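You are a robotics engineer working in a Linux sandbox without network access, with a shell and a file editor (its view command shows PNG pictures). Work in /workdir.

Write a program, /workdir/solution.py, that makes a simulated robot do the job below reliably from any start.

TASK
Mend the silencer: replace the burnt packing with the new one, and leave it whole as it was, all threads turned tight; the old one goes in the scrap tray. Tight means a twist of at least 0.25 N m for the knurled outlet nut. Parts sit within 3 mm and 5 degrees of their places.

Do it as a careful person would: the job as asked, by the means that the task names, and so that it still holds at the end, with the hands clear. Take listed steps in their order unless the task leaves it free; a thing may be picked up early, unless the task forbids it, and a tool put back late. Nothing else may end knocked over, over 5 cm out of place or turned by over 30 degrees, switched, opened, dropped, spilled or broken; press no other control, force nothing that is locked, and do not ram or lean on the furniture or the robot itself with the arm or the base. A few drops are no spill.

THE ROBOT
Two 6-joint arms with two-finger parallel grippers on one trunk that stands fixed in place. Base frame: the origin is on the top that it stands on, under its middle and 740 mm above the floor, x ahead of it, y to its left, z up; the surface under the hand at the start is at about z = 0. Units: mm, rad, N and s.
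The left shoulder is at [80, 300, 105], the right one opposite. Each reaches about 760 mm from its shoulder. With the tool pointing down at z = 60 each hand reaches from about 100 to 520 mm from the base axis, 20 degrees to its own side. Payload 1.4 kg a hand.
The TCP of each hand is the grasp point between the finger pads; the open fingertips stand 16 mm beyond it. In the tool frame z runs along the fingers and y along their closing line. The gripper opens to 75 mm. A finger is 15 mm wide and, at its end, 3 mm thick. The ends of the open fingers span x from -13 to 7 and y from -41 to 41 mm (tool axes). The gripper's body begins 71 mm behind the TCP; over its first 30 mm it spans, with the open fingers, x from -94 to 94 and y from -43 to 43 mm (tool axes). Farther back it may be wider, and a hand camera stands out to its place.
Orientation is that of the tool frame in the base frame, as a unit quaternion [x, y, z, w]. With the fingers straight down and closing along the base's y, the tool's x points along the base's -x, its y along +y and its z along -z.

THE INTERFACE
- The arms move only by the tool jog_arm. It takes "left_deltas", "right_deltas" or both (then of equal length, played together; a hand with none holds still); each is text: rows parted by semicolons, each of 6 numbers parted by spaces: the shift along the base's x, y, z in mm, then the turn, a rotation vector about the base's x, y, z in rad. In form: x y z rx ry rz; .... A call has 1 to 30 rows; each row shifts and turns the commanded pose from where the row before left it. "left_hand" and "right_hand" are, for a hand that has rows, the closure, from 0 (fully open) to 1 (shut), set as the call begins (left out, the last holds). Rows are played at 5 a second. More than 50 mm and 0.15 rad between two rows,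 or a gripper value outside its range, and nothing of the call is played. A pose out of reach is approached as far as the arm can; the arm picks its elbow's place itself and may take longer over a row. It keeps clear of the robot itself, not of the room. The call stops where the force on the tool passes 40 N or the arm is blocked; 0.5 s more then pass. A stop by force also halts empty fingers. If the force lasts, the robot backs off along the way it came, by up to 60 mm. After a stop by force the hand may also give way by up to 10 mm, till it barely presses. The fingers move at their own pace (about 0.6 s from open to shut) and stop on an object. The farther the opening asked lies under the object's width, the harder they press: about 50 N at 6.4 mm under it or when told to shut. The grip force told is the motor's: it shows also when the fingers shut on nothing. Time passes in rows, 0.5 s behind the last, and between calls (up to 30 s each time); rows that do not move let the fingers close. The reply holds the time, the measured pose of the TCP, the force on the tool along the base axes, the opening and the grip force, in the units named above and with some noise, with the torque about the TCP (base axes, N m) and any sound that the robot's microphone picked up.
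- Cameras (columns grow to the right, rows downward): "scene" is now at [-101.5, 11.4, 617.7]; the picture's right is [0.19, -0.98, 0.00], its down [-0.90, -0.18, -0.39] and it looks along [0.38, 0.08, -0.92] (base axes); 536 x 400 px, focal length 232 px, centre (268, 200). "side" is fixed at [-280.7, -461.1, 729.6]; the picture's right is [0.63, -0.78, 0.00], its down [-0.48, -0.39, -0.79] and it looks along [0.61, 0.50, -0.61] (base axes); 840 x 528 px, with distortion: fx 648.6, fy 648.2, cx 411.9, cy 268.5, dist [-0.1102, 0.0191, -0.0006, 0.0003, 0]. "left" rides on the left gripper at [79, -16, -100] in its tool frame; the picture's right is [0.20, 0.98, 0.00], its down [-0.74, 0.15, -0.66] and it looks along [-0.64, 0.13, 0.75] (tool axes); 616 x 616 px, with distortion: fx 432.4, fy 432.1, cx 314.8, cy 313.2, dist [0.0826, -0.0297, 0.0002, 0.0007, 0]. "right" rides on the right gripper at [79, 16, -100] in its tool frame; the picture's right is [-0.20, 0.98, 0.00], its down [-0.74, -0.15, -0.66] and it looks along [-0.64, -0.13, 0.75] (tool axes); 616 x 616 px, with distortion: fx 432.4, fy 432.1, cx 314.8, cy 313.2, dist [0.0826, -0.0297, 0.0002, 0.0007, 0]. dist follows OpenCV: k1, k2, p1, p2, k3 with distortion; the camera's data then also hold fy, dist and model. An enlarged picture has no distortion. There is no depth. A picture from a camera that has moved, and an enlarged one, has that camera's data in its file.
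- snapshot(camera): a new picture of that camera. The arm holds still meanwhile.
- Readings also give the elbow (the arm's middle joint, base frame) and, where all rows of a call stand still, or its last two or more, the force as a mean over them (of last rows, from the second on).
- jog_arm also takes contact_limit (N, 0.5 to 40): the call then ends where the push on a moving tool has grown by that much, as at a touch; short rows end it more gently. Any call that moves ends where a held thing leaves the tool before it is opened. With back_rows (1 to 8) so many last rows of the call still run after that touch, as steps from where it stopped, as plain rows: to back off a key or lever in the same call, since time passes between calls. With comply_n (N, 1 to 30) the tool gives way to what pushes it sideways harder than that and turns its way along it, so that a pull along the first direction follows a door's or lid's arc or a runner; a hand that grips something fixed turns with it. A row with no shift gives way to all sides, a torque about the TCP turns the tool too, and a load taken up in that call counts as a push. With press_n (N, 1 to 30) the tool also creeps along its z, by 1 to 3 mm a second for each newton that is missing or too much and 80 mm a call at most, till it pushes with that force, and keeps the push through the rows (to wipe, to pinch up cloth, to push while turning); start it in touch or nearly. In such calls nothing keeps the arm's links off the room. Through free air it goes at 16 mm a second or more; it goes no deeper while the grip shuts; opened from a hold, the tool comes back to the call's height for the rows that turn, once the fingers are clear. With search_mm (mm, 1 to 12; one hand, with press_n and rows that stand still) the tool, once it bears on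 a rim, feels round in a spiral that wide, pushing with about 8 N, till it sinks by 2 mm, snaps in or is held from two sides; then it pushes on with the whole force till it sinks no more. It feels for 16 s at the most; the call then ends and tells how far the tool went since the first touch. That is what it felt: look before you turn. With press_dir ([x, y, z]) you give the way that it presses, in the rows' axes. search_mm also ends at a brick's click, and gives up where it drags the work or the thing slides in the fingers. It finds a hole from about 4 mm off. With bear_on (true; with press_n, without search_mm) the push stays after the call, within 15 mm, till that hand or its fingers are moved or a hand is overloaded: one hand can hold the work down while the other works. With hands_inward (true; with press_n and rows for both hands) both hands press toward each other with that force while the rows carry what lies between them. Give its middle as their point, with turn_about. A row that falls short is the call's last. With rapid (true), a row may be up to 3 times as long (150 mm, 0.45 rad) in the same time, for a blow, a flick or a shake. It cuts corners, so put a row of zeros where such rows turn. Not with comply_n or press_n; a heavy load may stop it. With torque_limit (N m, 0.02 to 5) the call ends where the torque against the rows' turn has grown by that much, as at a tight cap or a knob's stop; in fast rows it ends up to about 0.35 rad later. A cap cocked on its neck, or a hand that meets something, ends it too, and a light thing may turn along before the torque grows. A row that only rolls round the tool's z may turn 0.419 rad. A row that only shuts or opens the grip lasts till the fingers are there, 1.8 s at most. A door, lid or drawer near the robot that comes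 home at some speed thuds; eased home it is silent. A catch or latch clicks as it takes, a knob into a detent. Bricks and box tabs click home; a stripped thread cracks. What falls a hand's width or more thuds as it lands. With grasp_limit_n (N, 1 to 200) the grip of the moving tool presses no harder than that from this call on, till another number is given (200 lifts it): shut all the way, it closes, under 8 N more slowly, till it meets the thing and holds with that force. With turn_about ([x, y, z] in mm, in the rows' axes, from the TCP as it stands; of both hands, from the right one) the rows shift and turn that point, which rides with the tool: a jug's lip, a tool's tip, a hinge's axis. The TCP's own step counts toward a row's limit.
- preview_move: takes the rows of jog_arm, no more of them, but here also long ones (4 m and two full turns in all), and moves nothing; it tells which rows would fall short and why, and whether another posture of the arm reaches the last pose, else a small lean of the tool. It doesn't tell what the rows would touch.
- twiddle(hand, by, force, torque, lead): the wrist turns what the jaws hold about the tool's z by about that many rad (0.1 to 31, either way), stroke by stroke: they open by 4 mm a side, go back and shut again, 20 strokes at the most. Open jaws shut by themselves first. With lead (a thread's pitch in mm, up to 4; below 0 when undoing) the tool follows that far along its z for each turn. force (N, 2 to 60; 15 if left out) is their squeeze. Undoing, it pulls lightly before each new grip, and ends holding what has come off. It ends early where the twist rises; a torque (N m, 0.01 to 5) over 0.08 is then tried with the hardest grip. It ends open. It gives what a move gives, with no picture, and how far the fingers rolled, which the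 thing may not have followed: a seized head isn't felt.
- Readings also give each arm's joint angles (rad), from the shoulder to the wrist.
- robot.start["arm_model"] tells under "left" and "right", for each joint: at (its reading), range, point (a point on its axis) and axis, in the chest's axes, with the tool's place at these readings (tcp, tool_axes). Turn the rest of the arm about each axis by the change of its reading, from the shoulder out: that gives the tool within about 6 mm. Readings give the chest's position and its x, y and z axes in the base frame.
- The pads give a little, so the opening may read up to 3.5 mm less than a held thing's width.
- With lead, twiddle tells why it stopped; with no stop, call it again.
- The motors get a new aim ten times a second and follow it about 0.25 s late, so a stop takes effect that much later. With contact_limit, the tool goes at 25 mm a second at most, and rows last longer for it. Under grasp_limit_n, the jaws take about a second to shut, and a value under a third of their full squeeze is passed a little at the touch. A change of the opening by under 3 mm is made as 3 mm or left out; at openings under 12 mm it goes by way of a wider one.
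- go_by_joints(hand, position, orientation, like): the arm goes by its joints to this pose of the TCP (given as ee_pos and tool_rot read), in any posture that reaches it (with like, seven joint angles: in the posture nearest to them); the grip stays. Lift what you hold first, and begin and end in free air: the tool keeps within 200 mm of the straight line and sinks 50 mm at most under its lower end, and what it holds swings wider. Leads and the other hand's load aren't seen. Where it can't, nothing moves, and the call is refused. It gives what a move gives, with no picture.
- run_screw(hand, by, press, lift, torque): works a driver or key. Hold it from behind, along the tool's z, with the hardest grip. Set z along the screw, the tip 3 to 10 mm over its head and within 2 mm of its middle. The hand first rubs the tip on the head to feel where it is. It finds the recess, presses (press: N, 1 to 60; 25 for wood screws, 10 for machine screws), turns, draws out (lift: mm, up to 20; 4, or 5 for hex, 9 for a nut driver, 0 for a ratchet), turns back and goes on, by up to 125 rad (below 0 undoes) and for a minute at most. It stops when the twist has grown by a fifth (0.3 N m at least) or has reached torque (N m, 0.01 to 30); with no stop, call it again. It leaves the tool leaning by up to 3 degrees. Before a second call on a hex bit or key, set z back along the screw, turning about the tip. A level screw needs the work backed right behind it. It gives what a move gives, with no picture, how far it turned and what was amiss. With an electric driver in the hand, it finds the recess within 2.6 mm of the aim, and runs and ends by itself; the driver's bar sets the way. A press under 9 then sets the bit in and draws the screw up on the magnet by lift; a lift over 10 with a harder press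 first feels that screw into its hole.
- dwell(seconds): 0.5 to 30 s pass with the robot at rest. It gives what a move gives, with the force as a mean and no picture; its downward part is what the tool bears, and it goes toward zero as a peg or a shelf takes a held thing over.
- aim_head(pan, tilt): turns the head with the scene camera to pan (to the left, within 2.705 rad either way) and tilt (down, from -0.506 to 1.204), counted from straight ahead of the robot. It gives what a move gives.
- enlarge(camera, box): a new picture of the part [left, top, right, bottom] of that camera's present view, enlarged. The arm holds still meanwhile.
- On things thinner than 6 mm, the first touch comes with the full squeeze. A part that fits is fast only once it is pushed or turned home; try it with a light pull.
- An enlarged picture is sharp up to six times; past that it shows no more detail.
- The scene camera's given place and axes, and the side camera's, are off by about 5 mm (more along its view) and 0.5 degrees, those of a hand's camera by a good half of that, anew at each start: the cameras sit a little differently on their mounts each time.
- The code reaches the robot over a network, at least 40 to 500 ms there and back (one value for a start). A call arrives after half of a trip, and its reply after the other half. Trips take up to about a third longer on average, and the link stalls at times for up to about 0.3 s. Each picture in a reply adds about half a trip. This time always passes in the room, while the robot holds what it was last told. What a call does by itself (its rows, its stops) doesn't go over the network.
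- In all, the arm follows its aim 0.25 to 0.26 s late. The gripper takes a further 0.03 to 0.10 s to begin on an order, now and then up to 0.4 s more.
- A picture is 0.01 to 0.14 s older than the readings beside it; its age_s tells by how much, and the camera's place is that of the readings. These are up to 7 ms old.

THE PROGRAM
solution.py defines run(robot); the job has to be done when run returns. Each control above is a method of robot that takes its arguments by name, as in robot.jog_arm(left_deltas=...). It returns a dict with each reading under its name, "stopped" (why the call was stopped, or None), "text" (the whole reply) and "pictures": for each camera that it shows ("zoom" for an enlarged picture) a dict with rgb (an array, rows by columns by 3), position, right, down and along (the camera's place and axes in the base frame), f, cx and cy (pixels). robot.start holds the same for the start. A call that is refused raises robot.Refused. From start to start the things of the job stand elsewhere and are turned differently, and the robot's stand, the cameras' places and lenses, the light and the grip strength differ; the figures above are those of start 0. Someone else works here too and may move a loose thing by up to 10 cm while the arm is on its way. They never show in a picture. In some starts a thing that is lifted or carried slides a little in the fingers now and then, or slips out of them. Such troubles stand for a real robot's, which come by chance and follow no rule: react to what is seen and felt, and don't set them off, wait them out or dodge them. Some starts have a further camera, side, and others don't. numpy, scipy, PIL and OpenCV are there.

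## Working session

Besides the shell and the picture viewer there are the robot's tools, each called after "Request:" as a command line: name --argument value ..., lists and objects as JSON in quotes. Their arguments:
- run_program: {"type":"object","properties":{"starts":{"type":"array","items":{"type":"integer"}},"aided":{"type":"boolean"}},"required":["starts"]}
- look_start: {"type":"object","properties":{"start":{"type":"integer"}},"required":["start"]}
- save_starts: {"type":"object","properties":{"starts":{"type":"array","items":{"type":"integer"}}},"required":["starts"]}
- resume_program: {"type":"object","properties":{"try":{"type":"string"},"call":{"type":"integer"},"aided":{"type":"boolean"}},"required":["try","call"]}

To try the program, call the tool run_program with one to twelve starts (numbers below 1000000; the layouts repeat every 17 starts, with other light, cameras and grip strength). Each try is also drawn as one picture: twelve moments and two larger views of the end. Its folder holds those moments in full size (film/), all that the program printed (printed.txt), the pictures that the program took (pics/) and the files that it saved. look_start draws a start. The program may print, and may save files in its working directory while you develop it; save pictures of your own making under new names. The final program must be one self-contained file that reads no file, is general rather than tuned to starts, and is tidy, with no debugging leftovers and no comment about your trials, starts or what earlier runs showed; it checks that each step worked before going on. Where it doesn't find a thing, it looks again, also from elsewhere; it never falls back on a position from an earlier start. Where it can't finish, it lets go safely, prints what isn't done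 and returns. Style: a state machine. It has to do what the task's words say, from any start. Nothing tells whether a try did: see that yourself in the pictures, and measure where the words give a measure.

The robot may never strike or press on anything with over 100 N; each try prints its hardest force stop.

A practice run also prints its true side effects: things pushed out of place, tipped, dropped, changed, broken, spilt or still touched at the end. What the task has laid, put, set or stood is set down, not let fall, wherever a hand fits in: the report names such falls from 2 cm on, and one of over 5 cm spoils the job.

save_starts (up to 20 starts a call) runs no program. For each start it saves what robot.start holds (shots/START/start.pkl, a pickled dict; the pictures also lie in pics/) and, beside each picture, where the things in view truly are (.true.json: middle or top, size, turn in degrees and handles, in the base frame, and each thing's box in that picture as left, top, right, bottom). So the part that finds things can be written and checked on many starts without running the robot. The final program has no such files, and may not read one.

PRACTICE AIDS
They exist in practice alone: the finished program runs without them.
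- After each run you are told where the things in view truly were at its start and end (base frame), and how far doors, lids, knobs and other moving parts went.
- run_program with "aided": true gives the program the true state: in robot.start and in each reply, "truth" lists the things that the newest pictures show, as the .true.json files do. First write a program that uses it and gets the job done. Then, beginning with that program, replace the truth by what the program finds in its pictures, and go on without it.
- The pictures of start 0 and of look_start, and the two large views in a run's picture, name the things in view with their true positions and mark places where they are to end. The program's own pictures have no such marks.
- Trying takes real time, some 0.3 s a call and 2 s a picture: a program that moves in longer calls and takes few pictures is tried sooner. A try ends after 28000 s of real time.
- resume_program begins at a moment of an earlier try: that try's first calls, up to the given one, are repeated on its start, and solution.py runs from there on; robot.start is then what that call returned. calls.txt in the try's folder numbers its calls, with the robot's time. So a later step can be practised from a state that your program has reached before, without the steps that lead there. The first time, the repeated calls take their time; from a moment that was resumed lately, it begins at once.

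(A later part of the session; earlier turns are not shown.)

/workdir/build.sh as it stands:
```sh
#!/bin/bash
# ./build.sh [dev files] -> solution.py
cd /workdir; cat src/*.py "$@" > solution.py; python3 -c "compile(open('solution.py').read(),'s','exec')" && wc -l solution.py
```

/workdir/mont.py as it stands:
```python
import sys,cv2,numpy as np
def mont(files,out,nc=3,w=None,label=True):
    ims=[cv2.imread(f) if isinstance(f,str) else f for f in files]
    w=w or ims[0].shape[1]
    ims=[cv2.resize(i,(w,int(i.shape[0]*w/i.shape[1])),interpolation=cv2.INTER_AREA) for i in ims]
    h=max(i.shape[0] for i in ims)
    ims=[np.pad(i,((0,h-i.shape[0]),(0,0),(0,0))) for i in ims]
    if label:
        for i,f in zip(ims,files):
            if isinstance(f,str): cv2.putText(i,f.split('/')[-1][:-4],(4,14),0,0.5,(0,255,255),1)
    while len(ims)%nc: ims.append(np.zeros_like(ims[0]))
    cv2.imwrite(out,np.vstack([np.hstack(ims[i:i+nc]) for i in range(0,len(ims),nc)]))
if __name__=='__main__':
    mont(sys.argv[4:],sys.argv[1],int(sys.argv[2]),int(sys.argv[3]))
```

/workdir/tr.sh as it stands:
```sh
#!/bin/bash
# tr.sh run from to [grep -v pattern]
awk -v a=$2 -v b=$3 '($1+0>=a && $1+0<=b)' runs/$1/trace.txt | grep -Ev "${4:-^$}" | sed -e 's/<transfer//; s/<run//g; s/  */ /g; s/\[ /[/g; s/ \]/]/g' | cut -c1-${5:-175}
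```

```bash
cd /workdir; ./tr.sh 045_start80 395 470 "share|fit Fix|fit Tra|fit old|fit can|fit cap" 200 | cut -c1-200 | grep -E "==|shut|lift|nut\[" | head -60; ./tr.sh 045_start80 220 240 "share|fit Fix|fit Tra" 200
```

```text
397 669.1 == survey can fixture 
402 674.8 fit nut recognise<confirm<keep_track s0.82 n60 at [362.8 -100.3 20.6] tilt 90.0 d [0.1 3.7 0.2 0.1 -0.1 0.9] nut[355, -94, 20]/90
403 674.8 == choose can fixture [('bur', 'tra'), ('new', 'fix'), ('can', 'fix'), ('nut', 'tab')]
403 674.8 == pick_up nut fixture 
407 683.7 fit nut sight<reach_for<pick_up s0.80 n92 at [358.1 -100.4 18.8] tilt 88.9 d [-4.6 3.6 -1.6 -0.7 0.7 1.1] nut[355, -94, 20]/90
409 685.2 fit nut sight<reach_for<pick_up s0.85 n91 at [358.4 -100. 18.6] tilt 88.5 d [0.2 0.3 -0.2 -0.3 0.3 -0.2] nut[355, -94, 20]/90
411 687.0 fit nut sight<reach_for<pick_up s0.69 n90 at [357.6 -100.4 18.9] tilt 88.8 d [-0.8 -0.3 0.2 0.2 -0.2 -0.2] nut[355, -94, 20]/90
413 690.0 r shut<close_on<pick_up n2 d [0. 0. 0.] c1.00 {'grasp_limit_n': 60} p [353.9 -108.2 26.] lag [-0.1 0.5 0.6 0.1 0.1 0.5] F [1.1 0.1 0.2] Tz 0.01 w 39.8 
414 691.2 r _follow<reach<lift n3 d [-0. -0. 14.2] p [351.9 -109. 36.3] lag [1.9 1.3 4.3 0.4 -0.4 0.6] F [0.4 -0.6 -1.2] Tz 0.01 w 39.8 
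415 692.1 r _follow<reach<lift n1 d [2. 0.8 3.7] p [354.3 -108.1 40.2] lag [1.5 1.2 4.1 0.5 -0.6 0.7] F [-0.5 0.1 -1.3] Tz -0.01 w 39.8 
416 692.1 fit nut measure_grip<look<lift s0.64 n95 at [358.1 -100.7 33.2] tilt 89.2 d [-1. -0.6 1.2 0.4 -0.4 -0.5] nut[355, -94, 34]/90
416 692.1 fit nut measure_grip<look<lift s0.65 n94 at [357.9 -100.9 33.3] tilt 89.4 d [-1.2 -0.8 1.3 0.6 -0.5 -0.5] nut[355, -94, 34]/90
416 692.1 fit nut measure_grip<look<lift s0.62 n91 at [363.2 -95.6 31.] tilt 90.3 d nut[355, -94, 34]/90
417 695.0 r _follow<reach<lift n6 d [-1.6 -0.3 32.1] p [353.5 -107.7 74.1] lag [0. 0. 0. 0. 0. 0.] F [-2.1 -0.5 -1.4] Tz 0.05 w 0.0 !! ['stopped in row 6 (right hand): the held thing left the tool; th
417 695.0 == Setback: the right arm stopped: stopped in row 6 (right hand): the held thing left the tool; the commanded pose is now the measured one.
417 695.0 == recover nut fixture 
421 700.1 == survey nut fixture 
426 705.0 fit nut recognise<find<keep_track s0.90 n63 at [408. -69. 8.2] tilt 0.3 d nut[399, -63, 9]/0
427 705.0 == choose nut fixture [('bur', 'tra'), ('new', 'fix'), ('can', 'fix'), ('nut', 'tab')]
427 705.0 == pick_up nut fixture 
431 716.0 fit nut sight<reach_for<pick_up s0.02 n86 at [410.2 -66.6 8.4] tilt 0.3 d [2.2 2.5 0. -0. -0. -0.] nut[442, -151, 9]/0
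431 716.0 == Setback: the nut is not where it was.
431 716.0 == recover nut fixture 
433 719.7 == survey nut fixture 
438 724.4 fit nut recognise<find<keep_track s0.88 n84 at [450.8 -156.7 8.6] tilt 1.2 d nut[442, -151, 9]/0
439 724.4 == choose nut fixture [('bur', 'tra'), ('new', 'fix'), ('can', 'fix'), ('nut', 'tab')]
439 724.4 == pick_up nut fixture 
443 734.5 fit nut sight<reach_for<pick_up s0.94 n84 at [445.5 -156.7 6.7] tilt 0.6 d [-5.3 -0. -2. 0.1 0.6 -0.1] nut[442, -151, 9]/0
445 735.9 fit nut sight<reach_for<pick_up s0.93 n87 at [446. -156.4 6.3] tilt 0.7 d [0.5 0.3 -0.4 0. -0.1 0.] nut[442, -151, 9]/0
447 737.5 fit nut sight<reach_for<pick_up s0.96 n91 at [445.9 -155.9 5.9] tilt 0.6 d [-0.1 0.4 -0.3 -0.1 0.4 -0.1] nut[442, -151, 9]/0
449 740.4 r shut<close_on<pick_up n2 d [0. 0. 0.] c1.00 {'grasp_limit_n': 60} p [443. -156. 15.2] lag [-0.2 -0.5 -1.9 -0.1 0.2 -0.1] F [1.2 0.5 1.7] Tz 0.00 w 39.4 
450 741.7 r _follow<reach<lift n3 d [-0.1 -0.1 14.1] p [441.4 -156.4 24.4] lag [1.4 -0.1 2.9 0.1 -0.6 0.1] F [-0.4 -0.9 -0.5] Tz -0.04 w 39.4 
451 742.5 r _follow<reach<lift n1 d [1.6 0.4 4.8] p [442.9 -154.9 29.] lag [1.5 -1.2 3.1 0.2 -0.5 0.1] F [5.9 1.6 0.1] Tz 0.03 w 39.2 
452 742.5 fit nut measure_grip<look<lift s0.89 n85 at [446.2 -155.2 20.] tilt 0.8 d [-0.8 0.9 0.3 0.3 -0.6 0.] nut[442, -149, 22]/0
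453 744.7 r _follow<reach<lift n6 d [-1.5 0.1 31.3] p [442.5 -157.1 59.6] lag [0.8 1.2 3.8 0.1 -0.6 0.] F [-4.5 -1.6 -3.6] Tz -0.02 w 39.2 
454 744.7 fit nut measure_grip<look<lift s0.94 n85 at [444.9 -155.7 50.4] tilt 0.6 d [0.1 0.1 -0. 0. -0.1 0.] nut[440, -149, 53]/0
454 744.7 == deliver nut fixture 
456 748.9 fit nut measure_grip<look<put s0.94 n85 at [299.1 -56.2 153.3] tilt 0.6 d [-0.3 -0.3 0.2 0. -0.2 -0.] nut[292, -49, 153]/0
458 750.5 fit nut measure_grip<look<steer s0.92 n86 at [297.8 -55.4 148.2] tilt 0.2 d [0. 0.2 -0.1 -0.1 0.1 0.] nut[291, -49, 148]/1
461 752.6 fit nut measure_grip<look<steer s0.93 n86 at [299.2 -56.6 143.4] tilt 0.4 d [-0.1 -0. 0. 0. 0.1 -0.] nut[292, -50, 143]/1
463 753.9 fit nut measure_grip<look<steer s0.90 n86 at [299. -55.1 141.7] tilt 0.2 d [-0. -0. 0. 0.1 0.1 -0.] nut[293, -49, 141]/1
465 756.7 fit nut measure_grip<look<sink s0.95 n66 at [296. -56.8 131.9] tilt 0.3 d [-0.5 -0.6 0.3 0.2 -0.3 -0.] nut[290, -50, 130]/0
468 759.6 fit nut sight<let_go<put s1.00 n69 at [296. -56.8 131.9] tilt 0.3 d [-0.1 0.1 0. 0. 0. 0.] nut[290, -50, 130]/0
468 759.6 == survey nut fixture 
220 418.5 fit new measure_grip<look<pass_gate s0.96 n102 at [296.8 -55.9 160.2] tilt 1.2 d [0.1 -0.2 -0. 0.7 0.4 0.] new[292, -53, 163]/2
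221 424.2 r _follow<reach<steer n23 d [0.5 0.3 -95.1] p [294.8 -51.2 74.6] lag [2.3 -1.6 -2.8 -0.7 -0.7 -0.4] F [0.1 1.2 1.4] Tz -0.02 w 50.0 
222 424.2 fit new measure_grip<look<steer s0.88 n42 at [295.9 -53.5 68.1] tilt 0.5 d [-0.2 0.3 0.2 -0.3 0.1 -0.] new[291, -51, 71]/1
223 427.2 r _follow<sink<set_down n9 d [0.1 -0.4 -11.3] p [294.8 -51. 69.8] lag [2.4 -2.2 -9.3 -0.6 -0.5 -0.3] F [-2.4 -0.6 4.5] Tz -0.17 w 50.0 
224 427.2 fit new measure_grip<look<sink s1.00 n27 at [296.1 -53.5 63.2] tilt 0.1 d [0.1 -0.2 -0. -0.5 -0.2 -0.] new[290, -51, 66]/1
225 430.8 r _follow<sink<set_down n12 d [-0.2 0.1 -6.] p [294.9 -50.8 70.3] lag [2.1 -2.3 -15.8 -1.1 -0.2 -0.5] F [-4. -0.5 7.6] Tz -0.19 w 50.0 
226 430.8 fit new measure_grip<look<sink s0.84 n38 at [296.2 -52.5 63.5] tilt 1.3 d [-0.2 0.5 -0. 0.1 0.3 0.] new[290, -50, 66]/1
227 435.8 r _follow<sink<set_down n19 d [0.1 -0.5 -8.1] p [294.5 -50.6 70.3] lag [2.6 -3. -23.9 -2.6 0. -0.7] F [-5.4 -2.4 11.6] Tz -0.31 w 50.0 
228 435.8 fit new measure_grip<look<sink s0.81 n37 at [295.8 -51.9 63.4] tilt 2.0 d [0.1 0.3 -0.1 -0.7 -0.2 -0.] new[290, -50, 66]/2
228 435.8 == Setback: the new packing does not come down to its place.
228 435.8 == recover new packing fixture 
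229 437.2 r recover n1 d [0. 0. 0.] p [294.5 -50.6 70.3] lag [2.6 -3. -23.9 -2.6 0. -0.7] F [-4.2 -3.9 12.] Tz -0.22 w 50.0 
229 437.2 == deliver new packing fixture 
230 442.5 r _follow<reach<clear_core n23 d [0.6 0.2 130.] p [296.7 -53.2 173.2] lag [0.5 -0.4 2.3 0. -0.9 -0.2] F [0.4 -0.2 -0.7] Tz -0.03 w 50.0 
231 443.7 r _follow<reach<clear_core n3 d [-2.1 2.6 10.3] p [294.7 -52. 180.8] lag [0.4 1. 5. 1.3 -0.4 0.] F [-0.5 0.8 -0.8] Tz 0.01 w 50.0 
232 451.6 r _follow<travel<put n30 d [-66.2 -22. -22.8] p [230.1 -73.8 162.5] lag [0.3 1.4 1.5 0.6 -0.1 0.4] F [1. -0.2 -1.1] Tz -0.01 w 49.7 
233 458.2 r _follow<travel<put n30 d [26. -56.2 -27.4] p [256.3 -127.5 136.2] lag [-0. 0.5 1.1 -0.2 0.3 0.5] F [0.1 -0.1 -0.6] Tz -0.02 w 49.7 
234 462.3 r _follow<travel<put n17 d [34.8 8.5 44.2] p [289.3 -118.5 179.4] lag [0.7 -0. 2.3 -0.6 -0.3 0.] F [-0.9 -4.3 -3.] Tz -0.01 w 49.7 
235 466.7 r _follow<travel<put n19 d [12.2 62.2 4.8] p [300.8 -57.7 184.2] lag [0.5 0.9 1.5 -0.2 -0.2 0.] F [0.8 -0.2 0.6] Tz 0.02 w 49.7 
236 466.7 fit new measure_grip<look<put s0.98 n101 at [297.7 -54. 176.6] tilt 1.1 d [-2.1 1. -0.9 -0.4 -0.3 -0.] new[287, -50, 174]/1
237 468.2 r _follow<reach<steer n2 d [0.6 -0.6 -1.] p [300.8 -58.5 182.3] lag [0.8 -0. 1.7 -0.1 -0.3 -0.4] F [-0.7 1.6 0.1] Tz 0.01 w 49.7 
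238 469.1 r _follow<reach<steer n1 d [2.1 1. 1.] p [302.1 -57.4 183.9] lag [1.6 -0. 1.1 -0.2 -0.3 -0.4] F [0.3 -5.2 -1.1] Tz 0.02 w 49.7 
239 469.1 fit new measure_grip<look<steer s0.95 n101 at [299.5 -54.1 175.7] tilt 0.2 d [-0.1 -0.1 -0. -0. 0. -0.] new[289, -48, 173]/0
240 470.6 r _follow<reach<steer n2 d [-1.3 -1.6 -3.8] p [302.1 -58.9 178.9] lag [0.1 -0. 2.3 0. -0.7 -0.2] F [-0.2 0.6 -0.8] Tz -0.01 w 49.7 
```

```bash
cd /workdir; ./build.sh; awk 'length>120' solution.py | wc -l; grep -nE "open\(['\"]|pickle|truth|debug|TODO|start ?[0-9]|run [0-9]|trial|print\(" solution.py; python3 -m pyflakes solution.py 2>&1 | head; cp solution.py dev/solution_046.txt; rm -rf dev/src_046; cp -r src dev/src_046; grep -n "#" solution.py | cut -c1-170
```

```text
1894 solution.py
0
1700:        print("Not done: " + "; ".join(undone) + "." if undone else "The silencer is mended.")
1835:        print(f"Setback: {reason}.")
1881:                print(f"The {arm.side} hand could not get clear: {trouble}.")
python3.13: No module named pyflakes
21:# ------------------------------------------------------------------ geometry
184:# -------------------------------------------------------------------- shapes
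186:# How the colour changes on crossing an edge into a paint; the shorter, the more any change will do.
187:# Where two paints meet, the one that comes first here counts.
392:    # Corners of a finger's pad along its far edge, and of its back along the near edge.
452:# -------------------------------------------------------------------- vision
591:    score: float = 0.0  # the share of the expected edges that is there
683:# ---------------------------------------------------------------------- arms
700:        self.part, self.grip = None, None  # what it holds, and that part's pose in the tool frame
703:        self.sightings = 0  # of the fixture, by its camera
713:    # Calibration: joint offsets, bending under weight, origin of the readings, seat of the camera.
775:    # Motion.
854:    # The room that the arm takes up.
885:# --------------------------------------------------------------------- scene
891:# Tests for a paint, on red, green and blue as shares of the table's brightness.
905:    seat: float = 0.0  # height of its middle when it sits on the fixture
906:    gates: tuple = ()  # heights of its middle at which it has to pass an edge on its way down to there
1041:    THREAD = 6.0  # how far the nut runs down its thread
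1042:    DOUBT = spread([4, 4, 2], 2)  # how far two cameras may differ on where a thing is
1203:# ------------------------------------------------------------------ planning
1206:END_ON = -38  # the tilt of a grip, in degrees, at which the hand's camera sees the part end on
1236:    # Changes of shoulder, elbow and wrist that raise the hand where a straight rise is out of reach.
1242:        self.shunned = []  # tool poses that have led to trouble, and how many mm and degrees to keep from each
1413:# ------------------------------------------------------------------ handling
1430:        self.stance = None  # the tool pose that a hand last set out for
1432:    # Getting about.
1468:    # Looking.
1518:    # Taking.
1543:    # Putting down.
1630:    # Turning the nut.
1670:# ----------------------------------------------------------------------- job
1676:    TWIST = 0.5  # N m, with a margin over the 0.25 that is asked
1679:        self.faults = (Trouble, robot.Refused, ValueError)  # the last: a fit or a pose that has no solution
1683:        self.part = self.goal = None  # the part being moved, and where it is to go
1684:        self.deliveries = 0  # tries at putting it down
1702:    # States.
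1776:            tool = shift(-1.5 * Z) @ tool  # fingertips right down, for all the hold there is
1832:    # Helpers of the states.
```

Request:
run_program --starts '[300,301,302,303,304,305,306,307,308,309,310,311]'

```text
start 300: the program ran to its end; ended at 766 s after 431 calls; force stops 0; side effects: none; picture: runs/046_start300/film.png
truly, at the start (base frame, mm): new packing middle [31.0, -109.0, 25.0], turned 69.0 degrees; silencer can middle [240.0, 0.0, 59.0], turned -90.0 degrees; silencer end cap middle [240.0, 0.0, 106.0], turned -90.0 degrees; knurled outlet nut middle [240.0, 0.0, 124.0], turned -90.0 degrees; scrap tray top [250.0, 260.0, 4.0], turned -90.0 degrees; leaflet middle [571.0, 217.0, 133.0], turned -99.0 degrees; scrap tray middle [250.0, 260.0, 18.0], turned -90.0 degrees; anti-seize tin middle [660.0, -580.0, 35.0], turned -67.0 degrees; spray can middle [660.0, 600.0, 105.0], turned -114.0 degrees
truly, at the end (base frame, mm): new packing middle [241.0, 0.0, 59.0], turned -104.0 degrees; silencer can middle [240.0, 1.0, 59.0], turned -86.0 degrees; silencer end cap middle [240.0, 1.0, 106.0], turned -91.0 degrees; knurled outlet nut middle [240.0, 0.0, 125.0], turned -72.0 degrees; burnt packing middle [256.0, 258.0, 39.0], turned -9.0 degrees; scrap tray top [250.0, 260.0, 4.0], turned -90.0 degrees; scrap tray middle [250.0, 260.0, 18.0], turned -90.0 degrees
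The silencer is mended.

start 301: the program ran to its end; ended at 767 s after 425 calls; force stops 0; side effects: none; picture: runs/046_start301/film.png
truly, at the start (base frame, mm): new packing middle [379.0, -182.0, 25.0], turned -124.0 degrees; silencer can middle [290.0, -50.0, 59.0], turned -90.0 degrees; silencer end cap middle [290.0, -50.0, 106.0], turned -90.0 degrees; knurled outlet nut middle [290.0, -50.0, 124.0], turned -90.0 degrees; scrap tray top [300.0, 210.0, 4.0], turned -90.0 degrees; scrap tray middle [300.0, 210.0, 18.0], turned -90.0 degrees; leaflet middle [593.0, 139.0, 133.0], turned -80.0 degrees; spray can middle [710.0, 550.0, 105.0], turned -114.0 degrees
truly, at the end (base frame, mm): new packing middle [289.0, -50.0, 59.0], turned -73.0 degrees; silencer can middle [290.0, -49.0, 59.0], turned -100.0 degrees; silencer end cap middle [290.0, -50.0, 106.0], turned -101.0 degrees; knurled outlet nut middle [290.0, -50.0, 125.0], turned -20.0 degrees; burnt packing middle [305.0, 207.0, 39.0], turned -31.0 degrees; scrap tray top [300.0, 210.0, 4.0], turned -90.0 degrees; scrap tray middle [300.0, 210.0, 18.0], turned -90.0 degrees
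The silencer is mended.

start 302: the program ran to its end; ended at 778 s after 418 calls; force stops 0; side effects: none; picture: runs/046_start302/film.png
truly, at the start (base frame, mm): new packing middle [330.0, -246.0, 25.0], turned -87.0 degrees; silencer can middle [290.0, -100.0, 59.0], turned -90.0 degrees; silencer end cap middle [290.0, -100.0, 106.0], turned -90.0 degrees; knurled outlet nut middle [290.0, -100.0, 124.0], turned -90.0 degrees; scrap tray top [300.0, 160.0, 4.0], turned -90.0 degrees; scrap tray middle [300.0, 160.0, 18.0], turned -90.0 degrees; leaflet middle [644.0, 176.0, 133.0], turned -83.0 degrees; spray can middle [710.0, 500.0, 105.0], turned -114.0 degrees
truly, at the end (base frame, mm): new packing middle [290.0, -101.0, 59.0], turned -84.0 degrees; silencer can middle [291.0, -100.0, 59.0], turned -89.0 degrees; silencer end cap middle [291.0, -100.0, 106.0], turned -88.0 degrees; knurled outlet nut middle [290.0, -100.0, 125.0], turned -35.0 degrees; burnt packing middle [305.0, 158.0, 39.0], turned -56.0 degrees; scrap tray top [300.0, 160.0, 4.0], turned -90.0 degrees; scrap tray middle [300.0, 160.0, 18.0], turned -90.0 degrees
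Setback: the new packing is not where it was.
The silencer is mended.

start 303: the program ran to its end; ended at 731 s after 408 calls; force stops 0; side effects: none; picture: runs/046_start303/film.png
truly, at the start (base frame, mm): new packing middle [116.0, -115.0, 25.0], turned -109.0 degrees; silencer can middle [240.0, 0.0, 59.0], turned -90.0 degrees; silencer end cap middle [240.0, 0.0, 106.0], turned -90.0 degrees; knurled outlet nut middle [240.0, 0.0, 124.0], turned -90.0 degrees; scrap tray top [250.0, 260.0, 4.0], turned -90.0 degrees; leaflet middle [521.0, 292.0, 133.0], turned -75.0 degrees; scrap tray middle [250.0, 260.0, 18.0], turned -90.0 degrees; anti-seize tin middle [660.0, -580.0, 35.0], turned -67.0 degrees; spray can middle [660.0, 600.0, 105.0], turned -114.0 degrees
truly, at the end (base frame, mm): new packing middle [240.0, 1.0, 59.0], turned -119.0 degrees; silencer can middle [240.0, 0.0, 59.0], turned -101.0 degrees; silencer end cap middle [240.0, 0.0, 106.0], turned -103.0 degrees; knurled outlet nut middle [240.0, 0.0, 124.0], turned -93.0 degrees; burnt packing middle [255.0, 258.0, 39.0], turned -10.0 degrees; scrap tray top [250.0, 260.0, 4.0], turned -90.0 degrees; scrap tray middle [250.0, 260.0, 18.0], turned -90.0 degrees; leaflet middle [521.0, 292.0, 133.0], turned -75.0 degrees
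The silencer is mended.

start 304: the program ran to its end; ended at 790 s after 436 calls; force stops 0; side effects: none; picture: runs/046_start304/film.png
truly, at the start (base frame, mm): new packing middle [410.0, -169.0, 25.0], turned -64.0 degrees; silencer can middle [290.0, -50.0, 59.0], turned -90.0 degrees; silencer end cap middle [290.0, -50.0, 106.0], turned -90.0 degrees; knurled outlet nut middle [290.0, -50.0, 124.0], turned -90.0 degrees; scrap tray top [300.0, 210.0, 4.0], turned -90.0 degrees; leaflet middle [549.0, 301.0, 133.0], turned -88.0 degrees; scrap tray middle [300.0, 210.0, 18.0], turned -90.0 degrees; spray can middle [710.0, 550.0, 105.0], turned -114.0 degrees
truly, at the end (base frame, mm): new packing middle [290.0, -50.0, 59.0], turned -70.0 degrees; silencer can middle [291.0, -50.0, 59.0], turned -89.0 degrees; silencer end cap middle [290.0, -50.0, 106.0], turned -86.0 degrees; knurled outlet nut middle [290.0, -50.0, 125.0], turned -57.0 degrees; burnt packing middle [305.0, 210.0, 39.0], turned -24.0 degrees; scrap tray top [300.0, 210.0, 4.0], turned -90.0 degrees; scrap tray middle [300.0, 210.0, 18.0], turned -90.0 degrees; leaflet middle [549.0, 301.0, 133.0], turned -88.0 degrees
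The silencer is mended.

start 305: the program ran to its end; ended at 813 s after 459 calls; force stops 0; side effects: none; picture: runs/046_start305/film.png
truly, at the start (base frame, mm): new packing middle [303.0, -245.0, 25.0], turned -111.0 degrees; silencer can middle [240.0, -100.0, 59.0], turned -90.0 degrees; silencer end cap middle [240.0, -100.0, 106.0], turned -90.0 degrees; knurled outlet nut middle [240.0, -100.0, 124.0], turned -90.0 degrees; scrap tray top [250.0, 160.0, 4.0], turned -90.0 degrees; leaflet middle [555.0, 177.0, 133.0], turned -92.0 degrees; scrap tray middle [250.0, 160.0, 18.0], turned -90.0 degrees; spray can middle [660.0, 500.0, 105.0], turned -114.0 degrees
truly, at the end (base frame, mm): new packing middle [240.0, -101.0, 59.0], turned -79.0 degrees; silencer can middle [239.0, -101.0, 59.0], turned -90.0 degrees; silencer end cap middle [240.0, -101.0, 106.0], turned -89.0 degrees; knurled outlet nut middle [240.0, -100.0, 124.0], turned 32.0 degrees; burnt packing middle [256.0, 156.0, 39.0], turned -31.0 degrees; scrap tray top [250.0, 160.0, 4.0], turned -90.0 degrees; scrap tray middle [250.0, 160.0, 18.0], turned -90.0 degrees
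Setback: the nut is not where it was.
Setback: the right arm stopped: stopped in row 6 (right hand): the held thing left the tool; the commanded pose is now the measured one.
The silencer is mended.

start 306: the program ran to its end; ended at 761 s after 407 calls; force stops 0; side effects: none; picture: runs/046_start306/film.png
truly, at the start (base frame, mm): new packing middle [254.0, -203.0, 25.0], turned -119.0 degrees; silencer can middle [240.0, 0.0, 59.0], turned -90.0 degrees; silencer end cap middle [240.0, 0.0, 106.0], turned -90.0 degrees; knurled outlet nut middle [240.0, 0.0, 124.0], turned -90.0 degrees; scrap tray top [250.0, 260.0, 4.0], turned -90.0 degrees; leaflet middle [506.0, 165.0, 133.0], turned -99.0 degrees; scrap tray middle [250.0, 260.0, 18.0], turned -90.0 degrees; anti-seize tin middle [660.0, -580.0, 35.0], turned -67.0 degrees; spray can middle [660.0, 600.0, 105.0], turned -114.0 degrees
truly, at the end (base frame, mm): new packing middle [240.0, 1.0, 59.0], turned -116.0 degrees; silencer can middle [240.0, 1.0, 59.0], turned -89.0 degrees; silencer end cap middle [240.0, 0.0, 106.0], turned -89.0 degrees; knurled outlet nut middle [240.0, 0.0, 125.0], turned -67.0 degrees; burnt packing middle [255.0, 259.0, 39.0], turned -3.0 degrees; scrap tray top [250.0, 260.0, 4.0], turned -90.0 degrees; scrap tray middle [250.0, 260.0, 18.0], turned -90.0 degrees
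The silencer is mended.

start 307: the program ran to its end; ended at 736 s after 409 calls; force stops 0; side effects: none; picture: runs/046_start307/film.png
truly, at the start (base frame, mm): new packing middle [155.0, -100.0, 25.0], turned 71.0 degrees; silencer can middle [290.0, -150.0, 59.0], turned -90.0 degrees; silencer end cap middle [290.0, -150.0, 106.0], turned -90.0 degrees; knurled outlet nut middle [290.0, -150.0, 124.0], turned -90.0 degrees; scrap tray top [300.0, 110.0, 4.0], turned -90.0 degrees; leaflet middle [551.0, 157.0, 133.0], turned -94.0 degrees; scrap tray middle [300.0, 110.0, 18.0], turned -90.0 degrees; spray can middle [710.0, 450.0, 105.0], turned -114.0 degrees
truly, at the end (base frame, mm): new packing middle [290.0, -150.0, 59.0], turned -171.0 degrees; silencer can middle [291.0, -149.0, 59.0], turned -90.0 degrees; silencer end cap middle [290.0, -150.0, 106.0], turned -91.0 degrees; knurled outlet nut middle [290.0, -150.0, 124.0], turned -136.0 degrees; burnt packing middle [299.0, 110.0, 39.0], turned -64.0 degrees; scrap tray top [300.0, 110.0, 4.0], turned -90.0 degrees; scrap tray middle [300.0, 110.0, 18.0], turned -90.0 degrees
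The silencer is mended.

start 308: the program ran to its end; ended at 772 s after 409 calls; force stops 0; side effects: none; picture: runs/046_start308/film.png
truly, at the start (base frame, mm): new packing middle [258.0, -215.0, 25.0], turned -13.0 degrees; silencer can middle [290.0, -50.0, 59.0], turned -90.0 degrees; silencer end cap middle [290.0, -50.0, 106.0], turned -90.0 degrees; knurled outlet nut middle [290.0, -50.0, 124.0], turned -90.0 degrees; scrap tray top [300.0, 210.0, 4.0], turned -90.0 degrees; scrap tray middle [300.0, 210.0, 18.0], turned -90.0 degrees; leaflet middle [612.0, 174.0, 133.0], turned -107.0 degrees; spray can middle [710.0, 550.0, 105.0], turned -114.0 degrees
truly, at the end (base frame, mm): new packing middle [291.0, -50.0, 59.0], turned -126.0 degrees; silencer can middle [291.0, -50.0, 59.0], turned -92.0 degrees; silencer end cap middle [290.0, -50.0, 106.0], turned -93.0 degrees; knurled outlet nut middle [290.0, -50.0, 124.0], turned -96.0 degrees; burnt packing middle [308.0, 206.0, 39.0], turned -37.0 degrees; scrap tray top [300.0, 210.0, 4.0], turned -90.0 degrees; scrap tray middle [300.0, 210.0, 18.0], turned -90.0 degrees
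The silencer is mended.

start 309: the program ran to its end; ended at 828 s after 420 calls; force stops 0; side effects: none; picture: runs/046_start309/film.png
truly, at the start (base frame, mm): new packing middle [275.0, -351.0, 25.0], turned 140.0 degrees; silencer can middle [240.0, -100.0, 59.0], turned -90.0 degrees; silencer end cap middle [240.0, -100.0, 106.0], turned -90.0 degrees; knurled outlet nut middle [240.0, -100.0, 124.0], turned -90.0 degrees; scrap tray top [250.0, 160.0, 4.0], turned -90.0 degrees; scrap tray middle [250.0, 160.0, 18.0], turned -90.0 degrees; leaflet middle [490.0, 77.0, 133.0], turned -98.0 degrees; spray can middle [660.0, 500.0, 105.0], turned -114.0 degrees
truly, at the end (base frame, mm): 
The silencer is mended.

start 310: the program ran to its end; ended at 903 s after 430 calls; force stops 0; side effects: none; picture: runs/046_start310/film.png
truly, at the start (base frame, mm): new packing middle [98.0, -140.0, 25.0], turned -20.0 degrees; silencer can middle [290.0, -100.0, 59.0], turned -90.0 degrees; silencer end cap middle [290.0, -100.0, 106.0], turned -90.0 degrees; knurled outlet nut middle [290.0, -100.0, 124.0], turned -90.0 degrees; scrap tray top [300.0, 160.0, 4.0], turned -90.0 degrees; scrap tray middle [300.0, 160.0, 18.0], turned -90.0 degrees; leaflet middle [565.0, 17.0, 133.0], turned -72.0 degrees; spray can middle [710.0, 500.0, 105.0], turned -114.0 degrees
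truly, at the end (base frame, mm): new packing middle [290.0, -99.0, 59.0], turned -137.0 degrees; silencer can middle [291.0, -100.0, 59.0], turned -89.0 degrees; silencer end cap middle [290.0, -100.0, 106.0], turned -88.0 degrees; knurled outlet nut middle [290.0, -100.0, 124.0], turned -36.0 degrees; burnt packing middle [301.0, 160.0, 39.0], turned -60.0 degrees; scrap tray top [300.0, 160.0, 4.0], turned -90.0 degrees; scrap tray middle [300.0, 160.0, 18.0], turned -90.0 degrees
The silencer is mended.

start 311: the program ran to its end; ended at 783 s after 445 calls; force stops 0; side effects: none; picture: runs/046_start311/film.png
truly, at the start (base frame, mm): new packing middle [164.0, -139.0, 25.0], turned 92.0 degrees; silencer can middle [290.0, -50.0, 59.0], turned -90.0 degrees; silencer end cap middle [290.0, -50.0, 106.0], turned -90.0 degrees; knurled outlet nut middle [290.0, -50.0, 124.0], turned -90.0 degrees; scrap tray top [300.0, 210.0, 4.0], turned -90.0 degrees; scrap tray middle [300.0, 210.0, 18.0], turned -90.0 degrees; leaflet middle [584.0, 66.0, 133.0], turned -96.0 degrees; spray can middle [710.0, 550.0, 105.0], turned -114.0 degrees
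truly, at the end (base frame, mm): new packing middle [290.0, -50.0, 59.0], turned -67.0 degrees; silencer can middle [290.0, -50.0, 59.0], turned -94.0 degrees; silencer end cap middle [290.0, -50.0, 106.0], turned -116.0 degrees; knurled outlet nut middle [290.0, -50.0, 125.0], turned -31.0 degrees; burnt packing middle [304.0, 208.0, 39.0], turned -29.0 degrees; scrap tray top [300.0, 210.0, 4.0], turned -90.0 degrees; scrap tray middle [300.0, 210.0, 18.0], turned -90.0 degrees
Setback: the new packing is not where it was.
The silencer is mended.
```

View /workdir/runs/046_start309/film.png

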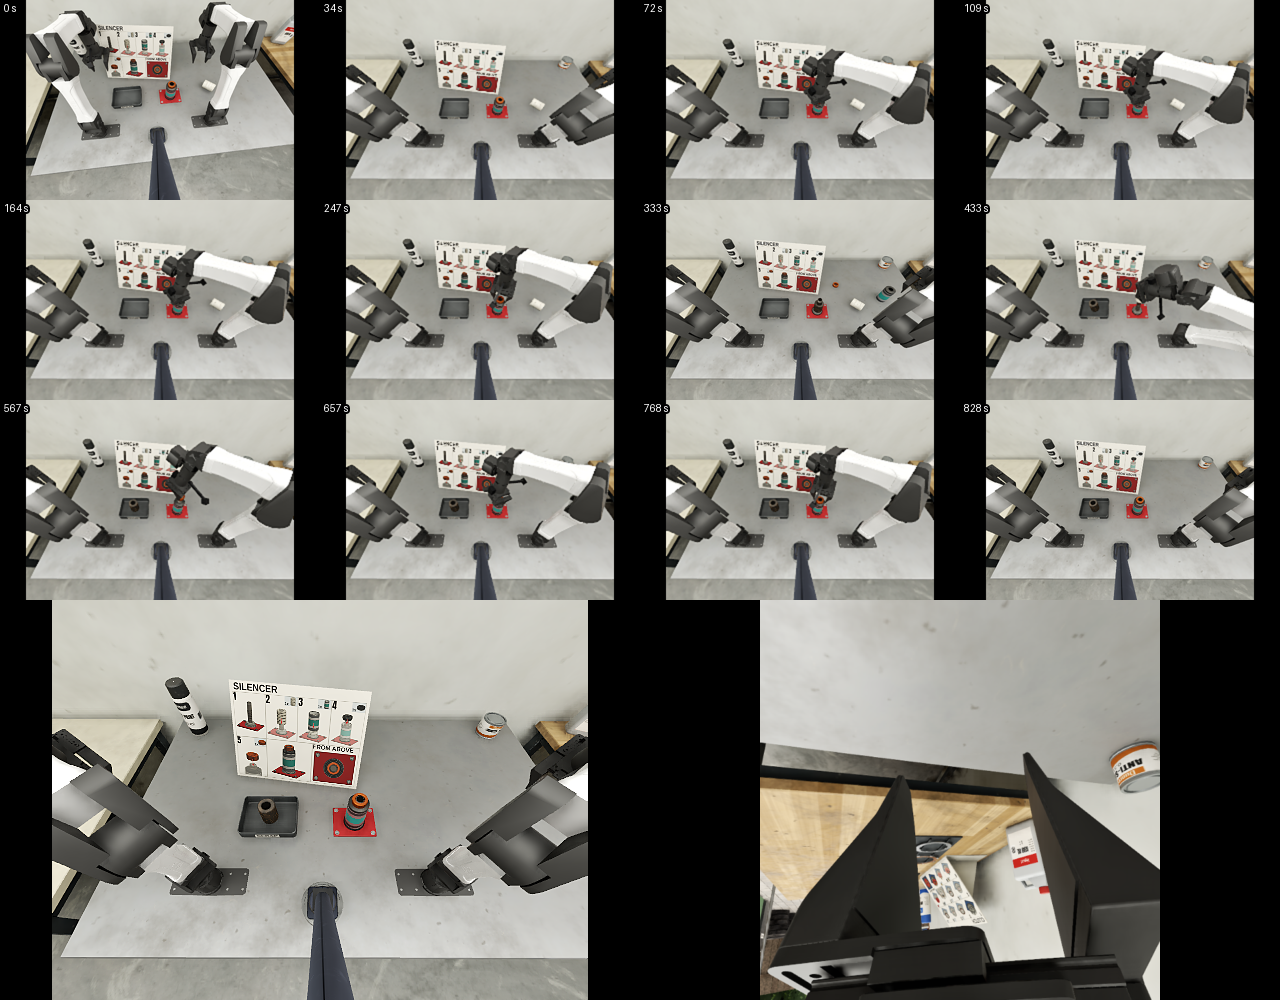

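```bash
cd /workdir; cat dev/measure.py; for s in 305 309; do echo; echo $s; ls runs/046_start$s runs/046_start$s/film | tr '\n' ' '; tail -14 runs/046_start$s/calls.txt | tr '\n' ';'; done
```

```text
import numpy as np
from scipy.spatial.transform import Rotation as R
def run(robot):
    s = robot.start
    side = min(('left', 'right'), key=lambda k: abs(s[k + '_ee_pos'][1]))
    jog = lambda row, **o: robot.jog_arm(**{side + '_deltas': row}, **o)
    r = jog('0 0 0 0 0 0;0 0 0 0 0 0', grasp_limit_n=60, **{side + '_hand': 1.0})
    r0 = R.from_quat(r[side + '_tool_rot']); T = []
    print(side, 'width', r[side + '_width'], 'grip', r[side + '_gripper_force'])
    for k in range(18):
        z = R.from_quat(r[side + '_tool_rot']).as_matrix()[:, 2]
        r = jog('0 0 0 0 0 0.008', turn_about=[float(v) for v in 10.5 * z])
        T.append((-r[side + '_torque'][2], np.degrees((R.from_quat(r[side + '_tool_rot']) * r0.inv()).as_rotvec()[2])))
    print('with nut', ' '.join('%.2f@%.1f' % t for t in T))
    jog('0 0 0 0 0 0', **{side + '_hand': 0.2}); T = []
    for k in range(8):
        r = jog('0 0 0 0 0 0.008', turn_about=[float(v) for v in 10.5 * z]); T.append(-r[side + '_torque'][2])
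    print('free', ' '.join('%.2f' % t for t in T))

305
runs/046_start305: calls.txt film film.png pics printed.txt solution.py  runs/046_start305/film: 00_0s.png 01_38s.png 02_79s.png 03_121s.png 04_179s.png 05_254s.png 06_353s.png 07_473s.png 08_569s.png 09_643s.png 10_755s.png 11_813s.png 446 790.9 s jog_arm;447 791.9 s jog_arm;448 792.0 s snapshot;449 794.2 s jog_arm;450 795.9 s jog_arm;451 799.5 s jog_arm;452 800.5 s jog_arm;453 800.6 s snapshot;454 802.0 s jog_arm;455 807.0 s jog_arm;456 812.2 s jog_arm;457 812.3 s snapshot;458 812.5 s enlarge;459 812.8 s enlarge;
309
runs/046_start309: calls.txt film film.png pics printed.txt solution.py  runs/046_start309/film: 00_0s.png 01_34s.png 02_72s.png 03_109s.png 04_164s.png 05_247s.png 06_333s.png 07_433s.png 08_567s.png 09_657s.png 10_768s.png 11_828s.png 407 804.2 s jog_arm;408 805.3 s jog_arm;409 805.5 s snapshot;410 808.8 s jog_arm;411 810.7 s jog_arm;412 814.4 s jog_arm;413 815.6 s jog_arm;414 815.8 s snapshot;415 817.6 s jog_arm;416 821.8 s jog_arm;417 826.3 s jog_arm;418 826.5 s snapshot;419 826.9 s enlarge;420 827.4 s enlarge;
```

```bash
cd /workdir; for s in 300 301 302 303 304 305 306 307 308 309 310 311; do echo -n "$s: "; tail -9 runs/046_start$s/calls.txt | awk '{printf "%s %s; ", $1, substr($4,1,4)}'; echo; done; awk '$2>520 && $2<650 {printf "%s:%s ", $1, substr($4,1,3)}' runs/046_start305/calls.txt; echo; ls runs/046_start305/pics/*.png | sed 's/.*\///' | awk -F_ '$1>270 && $1<380' | tr '\n' ' '; cp dev/measure.py solution.py
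```

```text
300: 423 jog_; 424 jog_; 425 jog_; 426 snap; 427 jog_; 428 jog_; 429 snap; 430 enla; 431 enla; 
301: 417 jog_; 418 jog_; 419 snap; 420 jog_; 421 jog_; 422 jog_; 423 snap; 424 enla; 425 enla; 
302: 410 jog_; 411 jog_; 412 snap; 413 jog_; 414 jog_; 415 jog_; 416 snap; 417 enla; 418 enla; 
303: 400 jog_; 401 jog_; 402 jog_; 403 snap; 404 jog_; 405 jog_; 406 snap; 407 enla; 408 enla; 
304: 428 jog_; 429 jog_; 430 jog_; 431 snap; 432 jog_; 433 jog_; 434 snap; 435 enla; 436 enla; 
305: 451 jog_; 452 jog_; 453 snap; 454 jog_; 455 jog_; 456 jog_; 457 snap; 458 enla; 459 enla; 
306: 399 jog_; 400 jog_; 401 jog_; 402 snap; 403 jog_; 404 jog_; 405 snap; 406 enla; 407 enla; 
307: 401 jog_; 402 jog_; 403 snap; 404 jog_; 405 jog_; 406 jog_; 407 snap; 408 enla; 409 enla; 
308: 401 jog_; 402 jog_; 403 snap; 404 jog_; 405 jog_; 406 jog_; 407 snap; 408 enla; 409 enla; 
309: 412 jog_; 413 jog_; 414 snap; 415 jog_; 416 jog_; 417 jog_; 418 snap; 419 enla; 420 enla; 
310: 422 jog_; 423 jog_; 424 snap; 425 jog_; 426 jog_; 427 jog_; 428 snap; 429 enla; 430 enla; 
311: 437 jog_; 438 jog_; 439 snap; 440 jog_; 441 jog_; 442 jog_; 443 snap; 444 enla; 445 enla; 
319:jog 320:sna 321:jog 322:sna 323:jog 324:jog 325:jog 326:jog 327:jog 328:jog 329:jog 330:jog 331:sna 332:enl 333:enl 334:enl 335:enl 336:pre 337:jog 338:jog 339:sna 340:jog 341:sna 342:jog 343:sna 344:jog 345:jog 346:jog 347:jog 348:sna 349:jog 350:sna 351:jog 352:sna 353:jog 354:sna 355:jog 356:sna 357:jog 358:sna 359:jog 360:sna 361:jog 362:jog 363:sna 364:jog 365:sna 366:enl 367:enl 368:jog 369:jog 370:jog 371:sna 372:jog 373:sna 374:jog 375:sna 376:jog 377:jog 378:jog 379:jog 380:jog 381:sna 382:jog 383:jog 384:jog 385:jog 386:sna 387:jog 388:jog 389:jog 390:jog 391:sna 392:jog 393:jog 394:jog 395:jog 396:sna 397:jog 
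272_left.png 274_left.png 276_left.png 281_left.png 284_left.png 288_left.png 290_left.png 292_left.png 294_left.png 296_left.png 298_left.png 300_left.png 302_left.png 304_left.png 306_left.png 308_left.png 310_left.png 313_left.png 315_left.png 317_left.png 319_left.png 321_left.png 323_left.png 326_left.png 328_scene.png 329_zoom.png 330_zoom.png 331_zoom.png 332_zoom.png 336_right.png 340_scene.png 341_zoom.png 342_zoom.png 343_zoom.png 344_zoom.png 348_right.png 350_right.png 352_right.png 357_right.png 359_right.png 369_scene.png 370_zoom.png 371_zoom.png 372_zoom.png 373_zoom.png 377_right.png 379_right.png 
```

Request:
resume_program --try "046_start305" --call 453

```text
start 305: the program ran to its end; ended at 824 s after 28 calls; force stops 0; side effects: none; picture: runs/047_start305/film.png
truly, at the start (base frame, mm): new packing middle [303.0, -245.0, 25.0], turned -111.0 degrees; silencer can middle [240.0, -100.0, 59.0], turned -90.0 degrees; silencer end cap middle [240.0, -100.0, 106.0], turned -90.0 degrees; knurled outlet nut middle [240.0, -100.0, 124.0], turned -90.0 degrees; scrap tray top [250.0, 160.0, 4.0], turned -90.0 degrees; leaflet middle [555.0, 177.0, 133.0], turned -92.0 degrees; scrap tray middle [250.0, 160.0, 18.0], turned -90.0 degrees; spray can middle [660.0, 500.0, 105.0], turned -114.0 degrees
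truly, at the end (base frame, mm): new packing middle [240.0, -101.0, 59.0], turned -79.0 degrees; silencer can middle [239.0, -101.0, 59.0], turned -90.0 degrees; silencer end cap middle [240.0, -101.0, 106.0], turned -88.0 degrees; knurled outlet nut middle [240.0, -100.0, 124.0], turned 36.0 degrees; burnt packing middle [256.0, 156.0, 39.0], turned -31.0 degrees; scrap tray top [250.0, 160.0, 4.0], turned -90.0 degrees; scrap tray middle [250.0, 160.0, 18.0], turned -90.0 degrees; leaflet middle [555.0, 177.0, 133.0], turned -92.0 degrees
right width 38.6 grip 56.2
with nut 0.09@0.1 0.20@0.1 0.13@0.1 0.25@0.1 0.37@0.2 0.41@0.6 0.54@0.7 0.43@1.4 0.44@1.6 0.55@2.2 0.35@2.3 0.42@3.2 0.39@3.6 0.27@3.8 0.29@3.7 0.36@3.9 0.25@4.2 0.19@4.2
free 0.01 0.02 0.03 -0.03 -0.02 -0.02 -0.01 -0.05
```

Request:
resume_program --try "046_start309" --call 414

```text
start 309: the program ran to its end; ended at 844 s after 28 calls; force stops 0; side effects: none; picture: runs/048_start309/film.png
truly, at the start (base frame, mm): new packing middle [275.0, -351.0, 25.0], turned 140.0 degrees; silencer can middle [240.0, -100.0, 59.0], turned -90.0 degrees; silencer end cap middle [240.0, -100.0, 106.0], turned -90.0 degrees; knurled outlet nut middle [240.0, -100.0, 124.0], turned -90.0 degrees; scrap tray top [250.0, 160.0, 4.0], turned -90.0 degrees; scrap tray middle [250.0, 160.0, 18.0], turned -90.0 degrees; leaflet middle [490.0, 77.0, 133.0], turned -98.0 degrees; spray can middle [660.0, 500.0, 105.0], turned -114.0 degrees
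truly, at the end (base frame, mm): 
right width 39.8 grip 53.9
with nut 0.11@0.0 0.11@0.3 0.27@0.4 0.18@0.3 0.29@0.3 0.36@0.4 0.51@0.4 0.45@0.6 0.50@0.9 0.49@1.3 0.39@2.1 0.41@3.2 0.45@3.4 0.33@4.4 0.37@4.4 0.28@5.7 0.22@6.0 0.16@6.9
free 0.04 0.04 0.05 0.06 -0.01 -0.01 0.02 0.02
```

Request:
resume_program --try "046_start300" --call 426

```text
start 300: the program ran to its end; ended at 783 s after 28 calls; force stops 0; side effects: none; picture: runs/049_start300/film.png
truly, at the start (base frame, mm): new packing middle [31.0, -109.0, 25.0], turned 69.0 degrees; silencer can middle [240.0, 0.0, 59.0], turned -90.0 degrees; silencer end cap middle [240.0, 0.0, 106.0], turned -90.0 degrees; knurled outlet nut middle [240.0, 0.0, 124.0], turned -90.0 degrees; scrap tray top [250.0, 260.0, 4.0], turned -90.0 degrees; leaflet middle [571.0, 217.0, 133.0], turned -99.0 degrees; scrap tray middle [250.0, 260.0, 18.0], turned -90.0 degrees; anti-seize tin middle [660.0, -580.0, 35.0], turned -67.0 degrees; spray can middle [660.0, 600.0, 105.0], turned -114.0 degrees
truly, at the end (base frame, mm): new packing middle [241.0, 0.0, 59.0], turned -104.0 degrees; silencer can middle [240.0, 1.0, 59.0], turned -86.0 degrees; silencer end cap middle [240.0, 1.0, 106.0], turned -91.0 degrees; knurled outlet nut middle [240.0, 0.0, 125.0], turned -66.0 degrees; burnt packing middle [256.0, 258.0, 39.0], turned -9.0 degrees; scrap tray top [250.0, 260.0, 4.0], turned -90.0 degrees; scrap tray middle [250.0, 260.0, 18.0], turned -90.0 degrees; leaflet middle [571.0, 217.0, 133.0], turned -99.0 degrees
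left width 38.9 grip 54.1
with nut 0.05@0.1 0.07@0.1 0.14@0.2 0.19@0.2 0.31@0.4 0.36@0.4 0.36@0.4 0.47@0.5 0.52@0.9 0.42@1.4 0.45@2.3 0.37@2.9 0.36@3.7 0.26@4.3 0.22@5.2 0.20@5.9 0.25@6.4 0.12@7.1
free 0.03 -0.02 -0.00 -0.06 0.01 0.04 0.08 0.04
```

Request:
resume_program --try "046_start307" --call 403

```text
start 307: the program ran to its end; ended at 749 s after 28 calls; force stops 0; side effects: none; picture: runs/050_start307/film.png
truly, at the start (base frame, mm): new packing middle [155.0, -100.0, 25.0], turned 71.0 degrees; silencer can middle [290.0, -150.0, 59.0], turned -90.0 degrees; silencer end cap middle [290.0, -150.0, 106.0], turned -90.0 degrees; knurled outlet nut middle [290.0, -150.0, 124.0], turned -90.0 degrees; scrap tray top [300.0, 110.0, 4.0], turned -90.0 degrees; leaflet middle [551.0, 157.0, 133.0], turned -94.0 degrees; scrap tray middle [300.0, 110.0, 18.0], turned -90.0 degrees; spray can middle [710.0, 450.0, 105.0], turned -114.0 degrees
truly, at the end (base frame, mm): new packing middle [290.0, -150.0, 59.0], turned -171.0 degrees; silencer can middle [291.0, -149.0, 59.0], turned -90.0 degrees; silencer end cap middle [290.0, -150.0, 106.0], turned -90.0 degrees; knurled outlet nut middle [290.0, -150.0, 124.0], turned -135.0 degrees; burnt packing middle [299.0, 110.0, 39.0], turned -64.0 degrees; scrap tray top [300.0, 110.0, 4.0], turned -90.0 degrees; scrap tray middle [300.0, 110.0, 18.0], turned -90.0 degrees; leaflet middle [551.0, 157.0, 133.0], turned -94.0 degrees
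right width 39.7 grip 54.4
with nut 0.01@-0.0 0.07@0.1 0.08@0.2 0.17@0.3 0.15@0.3 0.28@0.5 0.34@0.7 0.32@1.1 0.35@1.7 0.28@2.2 0.28@2.8 0.25@3.7 0.21@4.2 0.20@5.0 0.16@5.2 0.12@6.1 0.07@6.7 0.12@7.1
free 0.04 0.05 0.05 0.03 -0.00 -0.00 0.01 0.06
```

```bash
cd /workdir; cp dev/solution_046.txt solution.py; P=runs/046_start305/pics; python3 mont.py view/a.png 4 320 $P/328_scene.png $P/336_right.png $P/340_scene.png $P/352_right.png $P/357_right.png $P/359_right.png $P/369_scene.png $P/379_right.png; ls -la view/a.png
```

```text
-rw-r--r-- 1 agent agent 918140 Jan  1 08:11 view/a.png
```

```bash
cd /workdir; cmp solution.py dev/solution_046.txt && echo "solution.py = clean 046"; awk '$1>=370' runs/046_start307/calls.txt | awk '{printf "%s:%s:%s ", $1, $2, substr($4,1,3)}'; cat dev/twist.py
```

```text
solution.py = clean 046
370:632.4:jog 371:633.3:jog 372:633.4:sna 373:640.2:jog 374:642.3:jog 375:648.6:jog 376:652.2:jog 377:655.9:jog 378:656.9:jog 379:657.0:sna 380:663.8:jog 381:665.4:jog 382:671.8:jog 383:675.3:jog 384:679.1:jog 385:680.0:jog 386:680.1:sna 387:686.9:jog 388:688.4:jog 389:694.8:jog 390:699.5:jog 391:705.3:jog 392:706.5:jog 393:706.6:sna 394:713.4:jog 395:715.0:jog 396:717.5:jog 397:718.6:jog 398:718.6:sna 399:719.6:jog 400:720.8:jog 401:725.1:jog 402:726.1:jog 403:726.1:sna 404:727.6:jog 405:731.4:jog 406:735.6:jog 407:735.6:sna 408:735.7:enl 409:736.0:enl 
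_stand0 = Job.stand_down
def _stand(self):
    _stand0(self)
    if not self.tight: return
    _t('== TWIST TEST')
    arm, sweep = self.reach_for_nut(); nut = self.scene.nut
    level = shift(Z * (nut.pose[2, 3] - nut.seat)) @ sweep
    arm.shut(60); side = arm.side; a0 = arm.aim; r0 = arm.reading; T = []
    c = place(nut.pose) + place(arm.aim) - place(arm.pose)
    for k in range(0, 16):
        arm.jog([shift(c) @ spin(Z, 0.008 * k) @ shift(-c) @ a0]); T.append((-_ST['reply'][side + '_torque'][2], difference(arm.reading, r0)[5] / DEG))
    _t('twist', ' '.join('%.2f@%.1f' % t for t in T))
    _print0('breakaway %.2f, running %.2f' % (max(t[0] for t in T), np.median([t[0] for t in T[-3:]])))
    arm.open(); self.hands.back_off(arm, 50); self.robot.snapshot(camera='scene')
Job.stand_down = _stand
```

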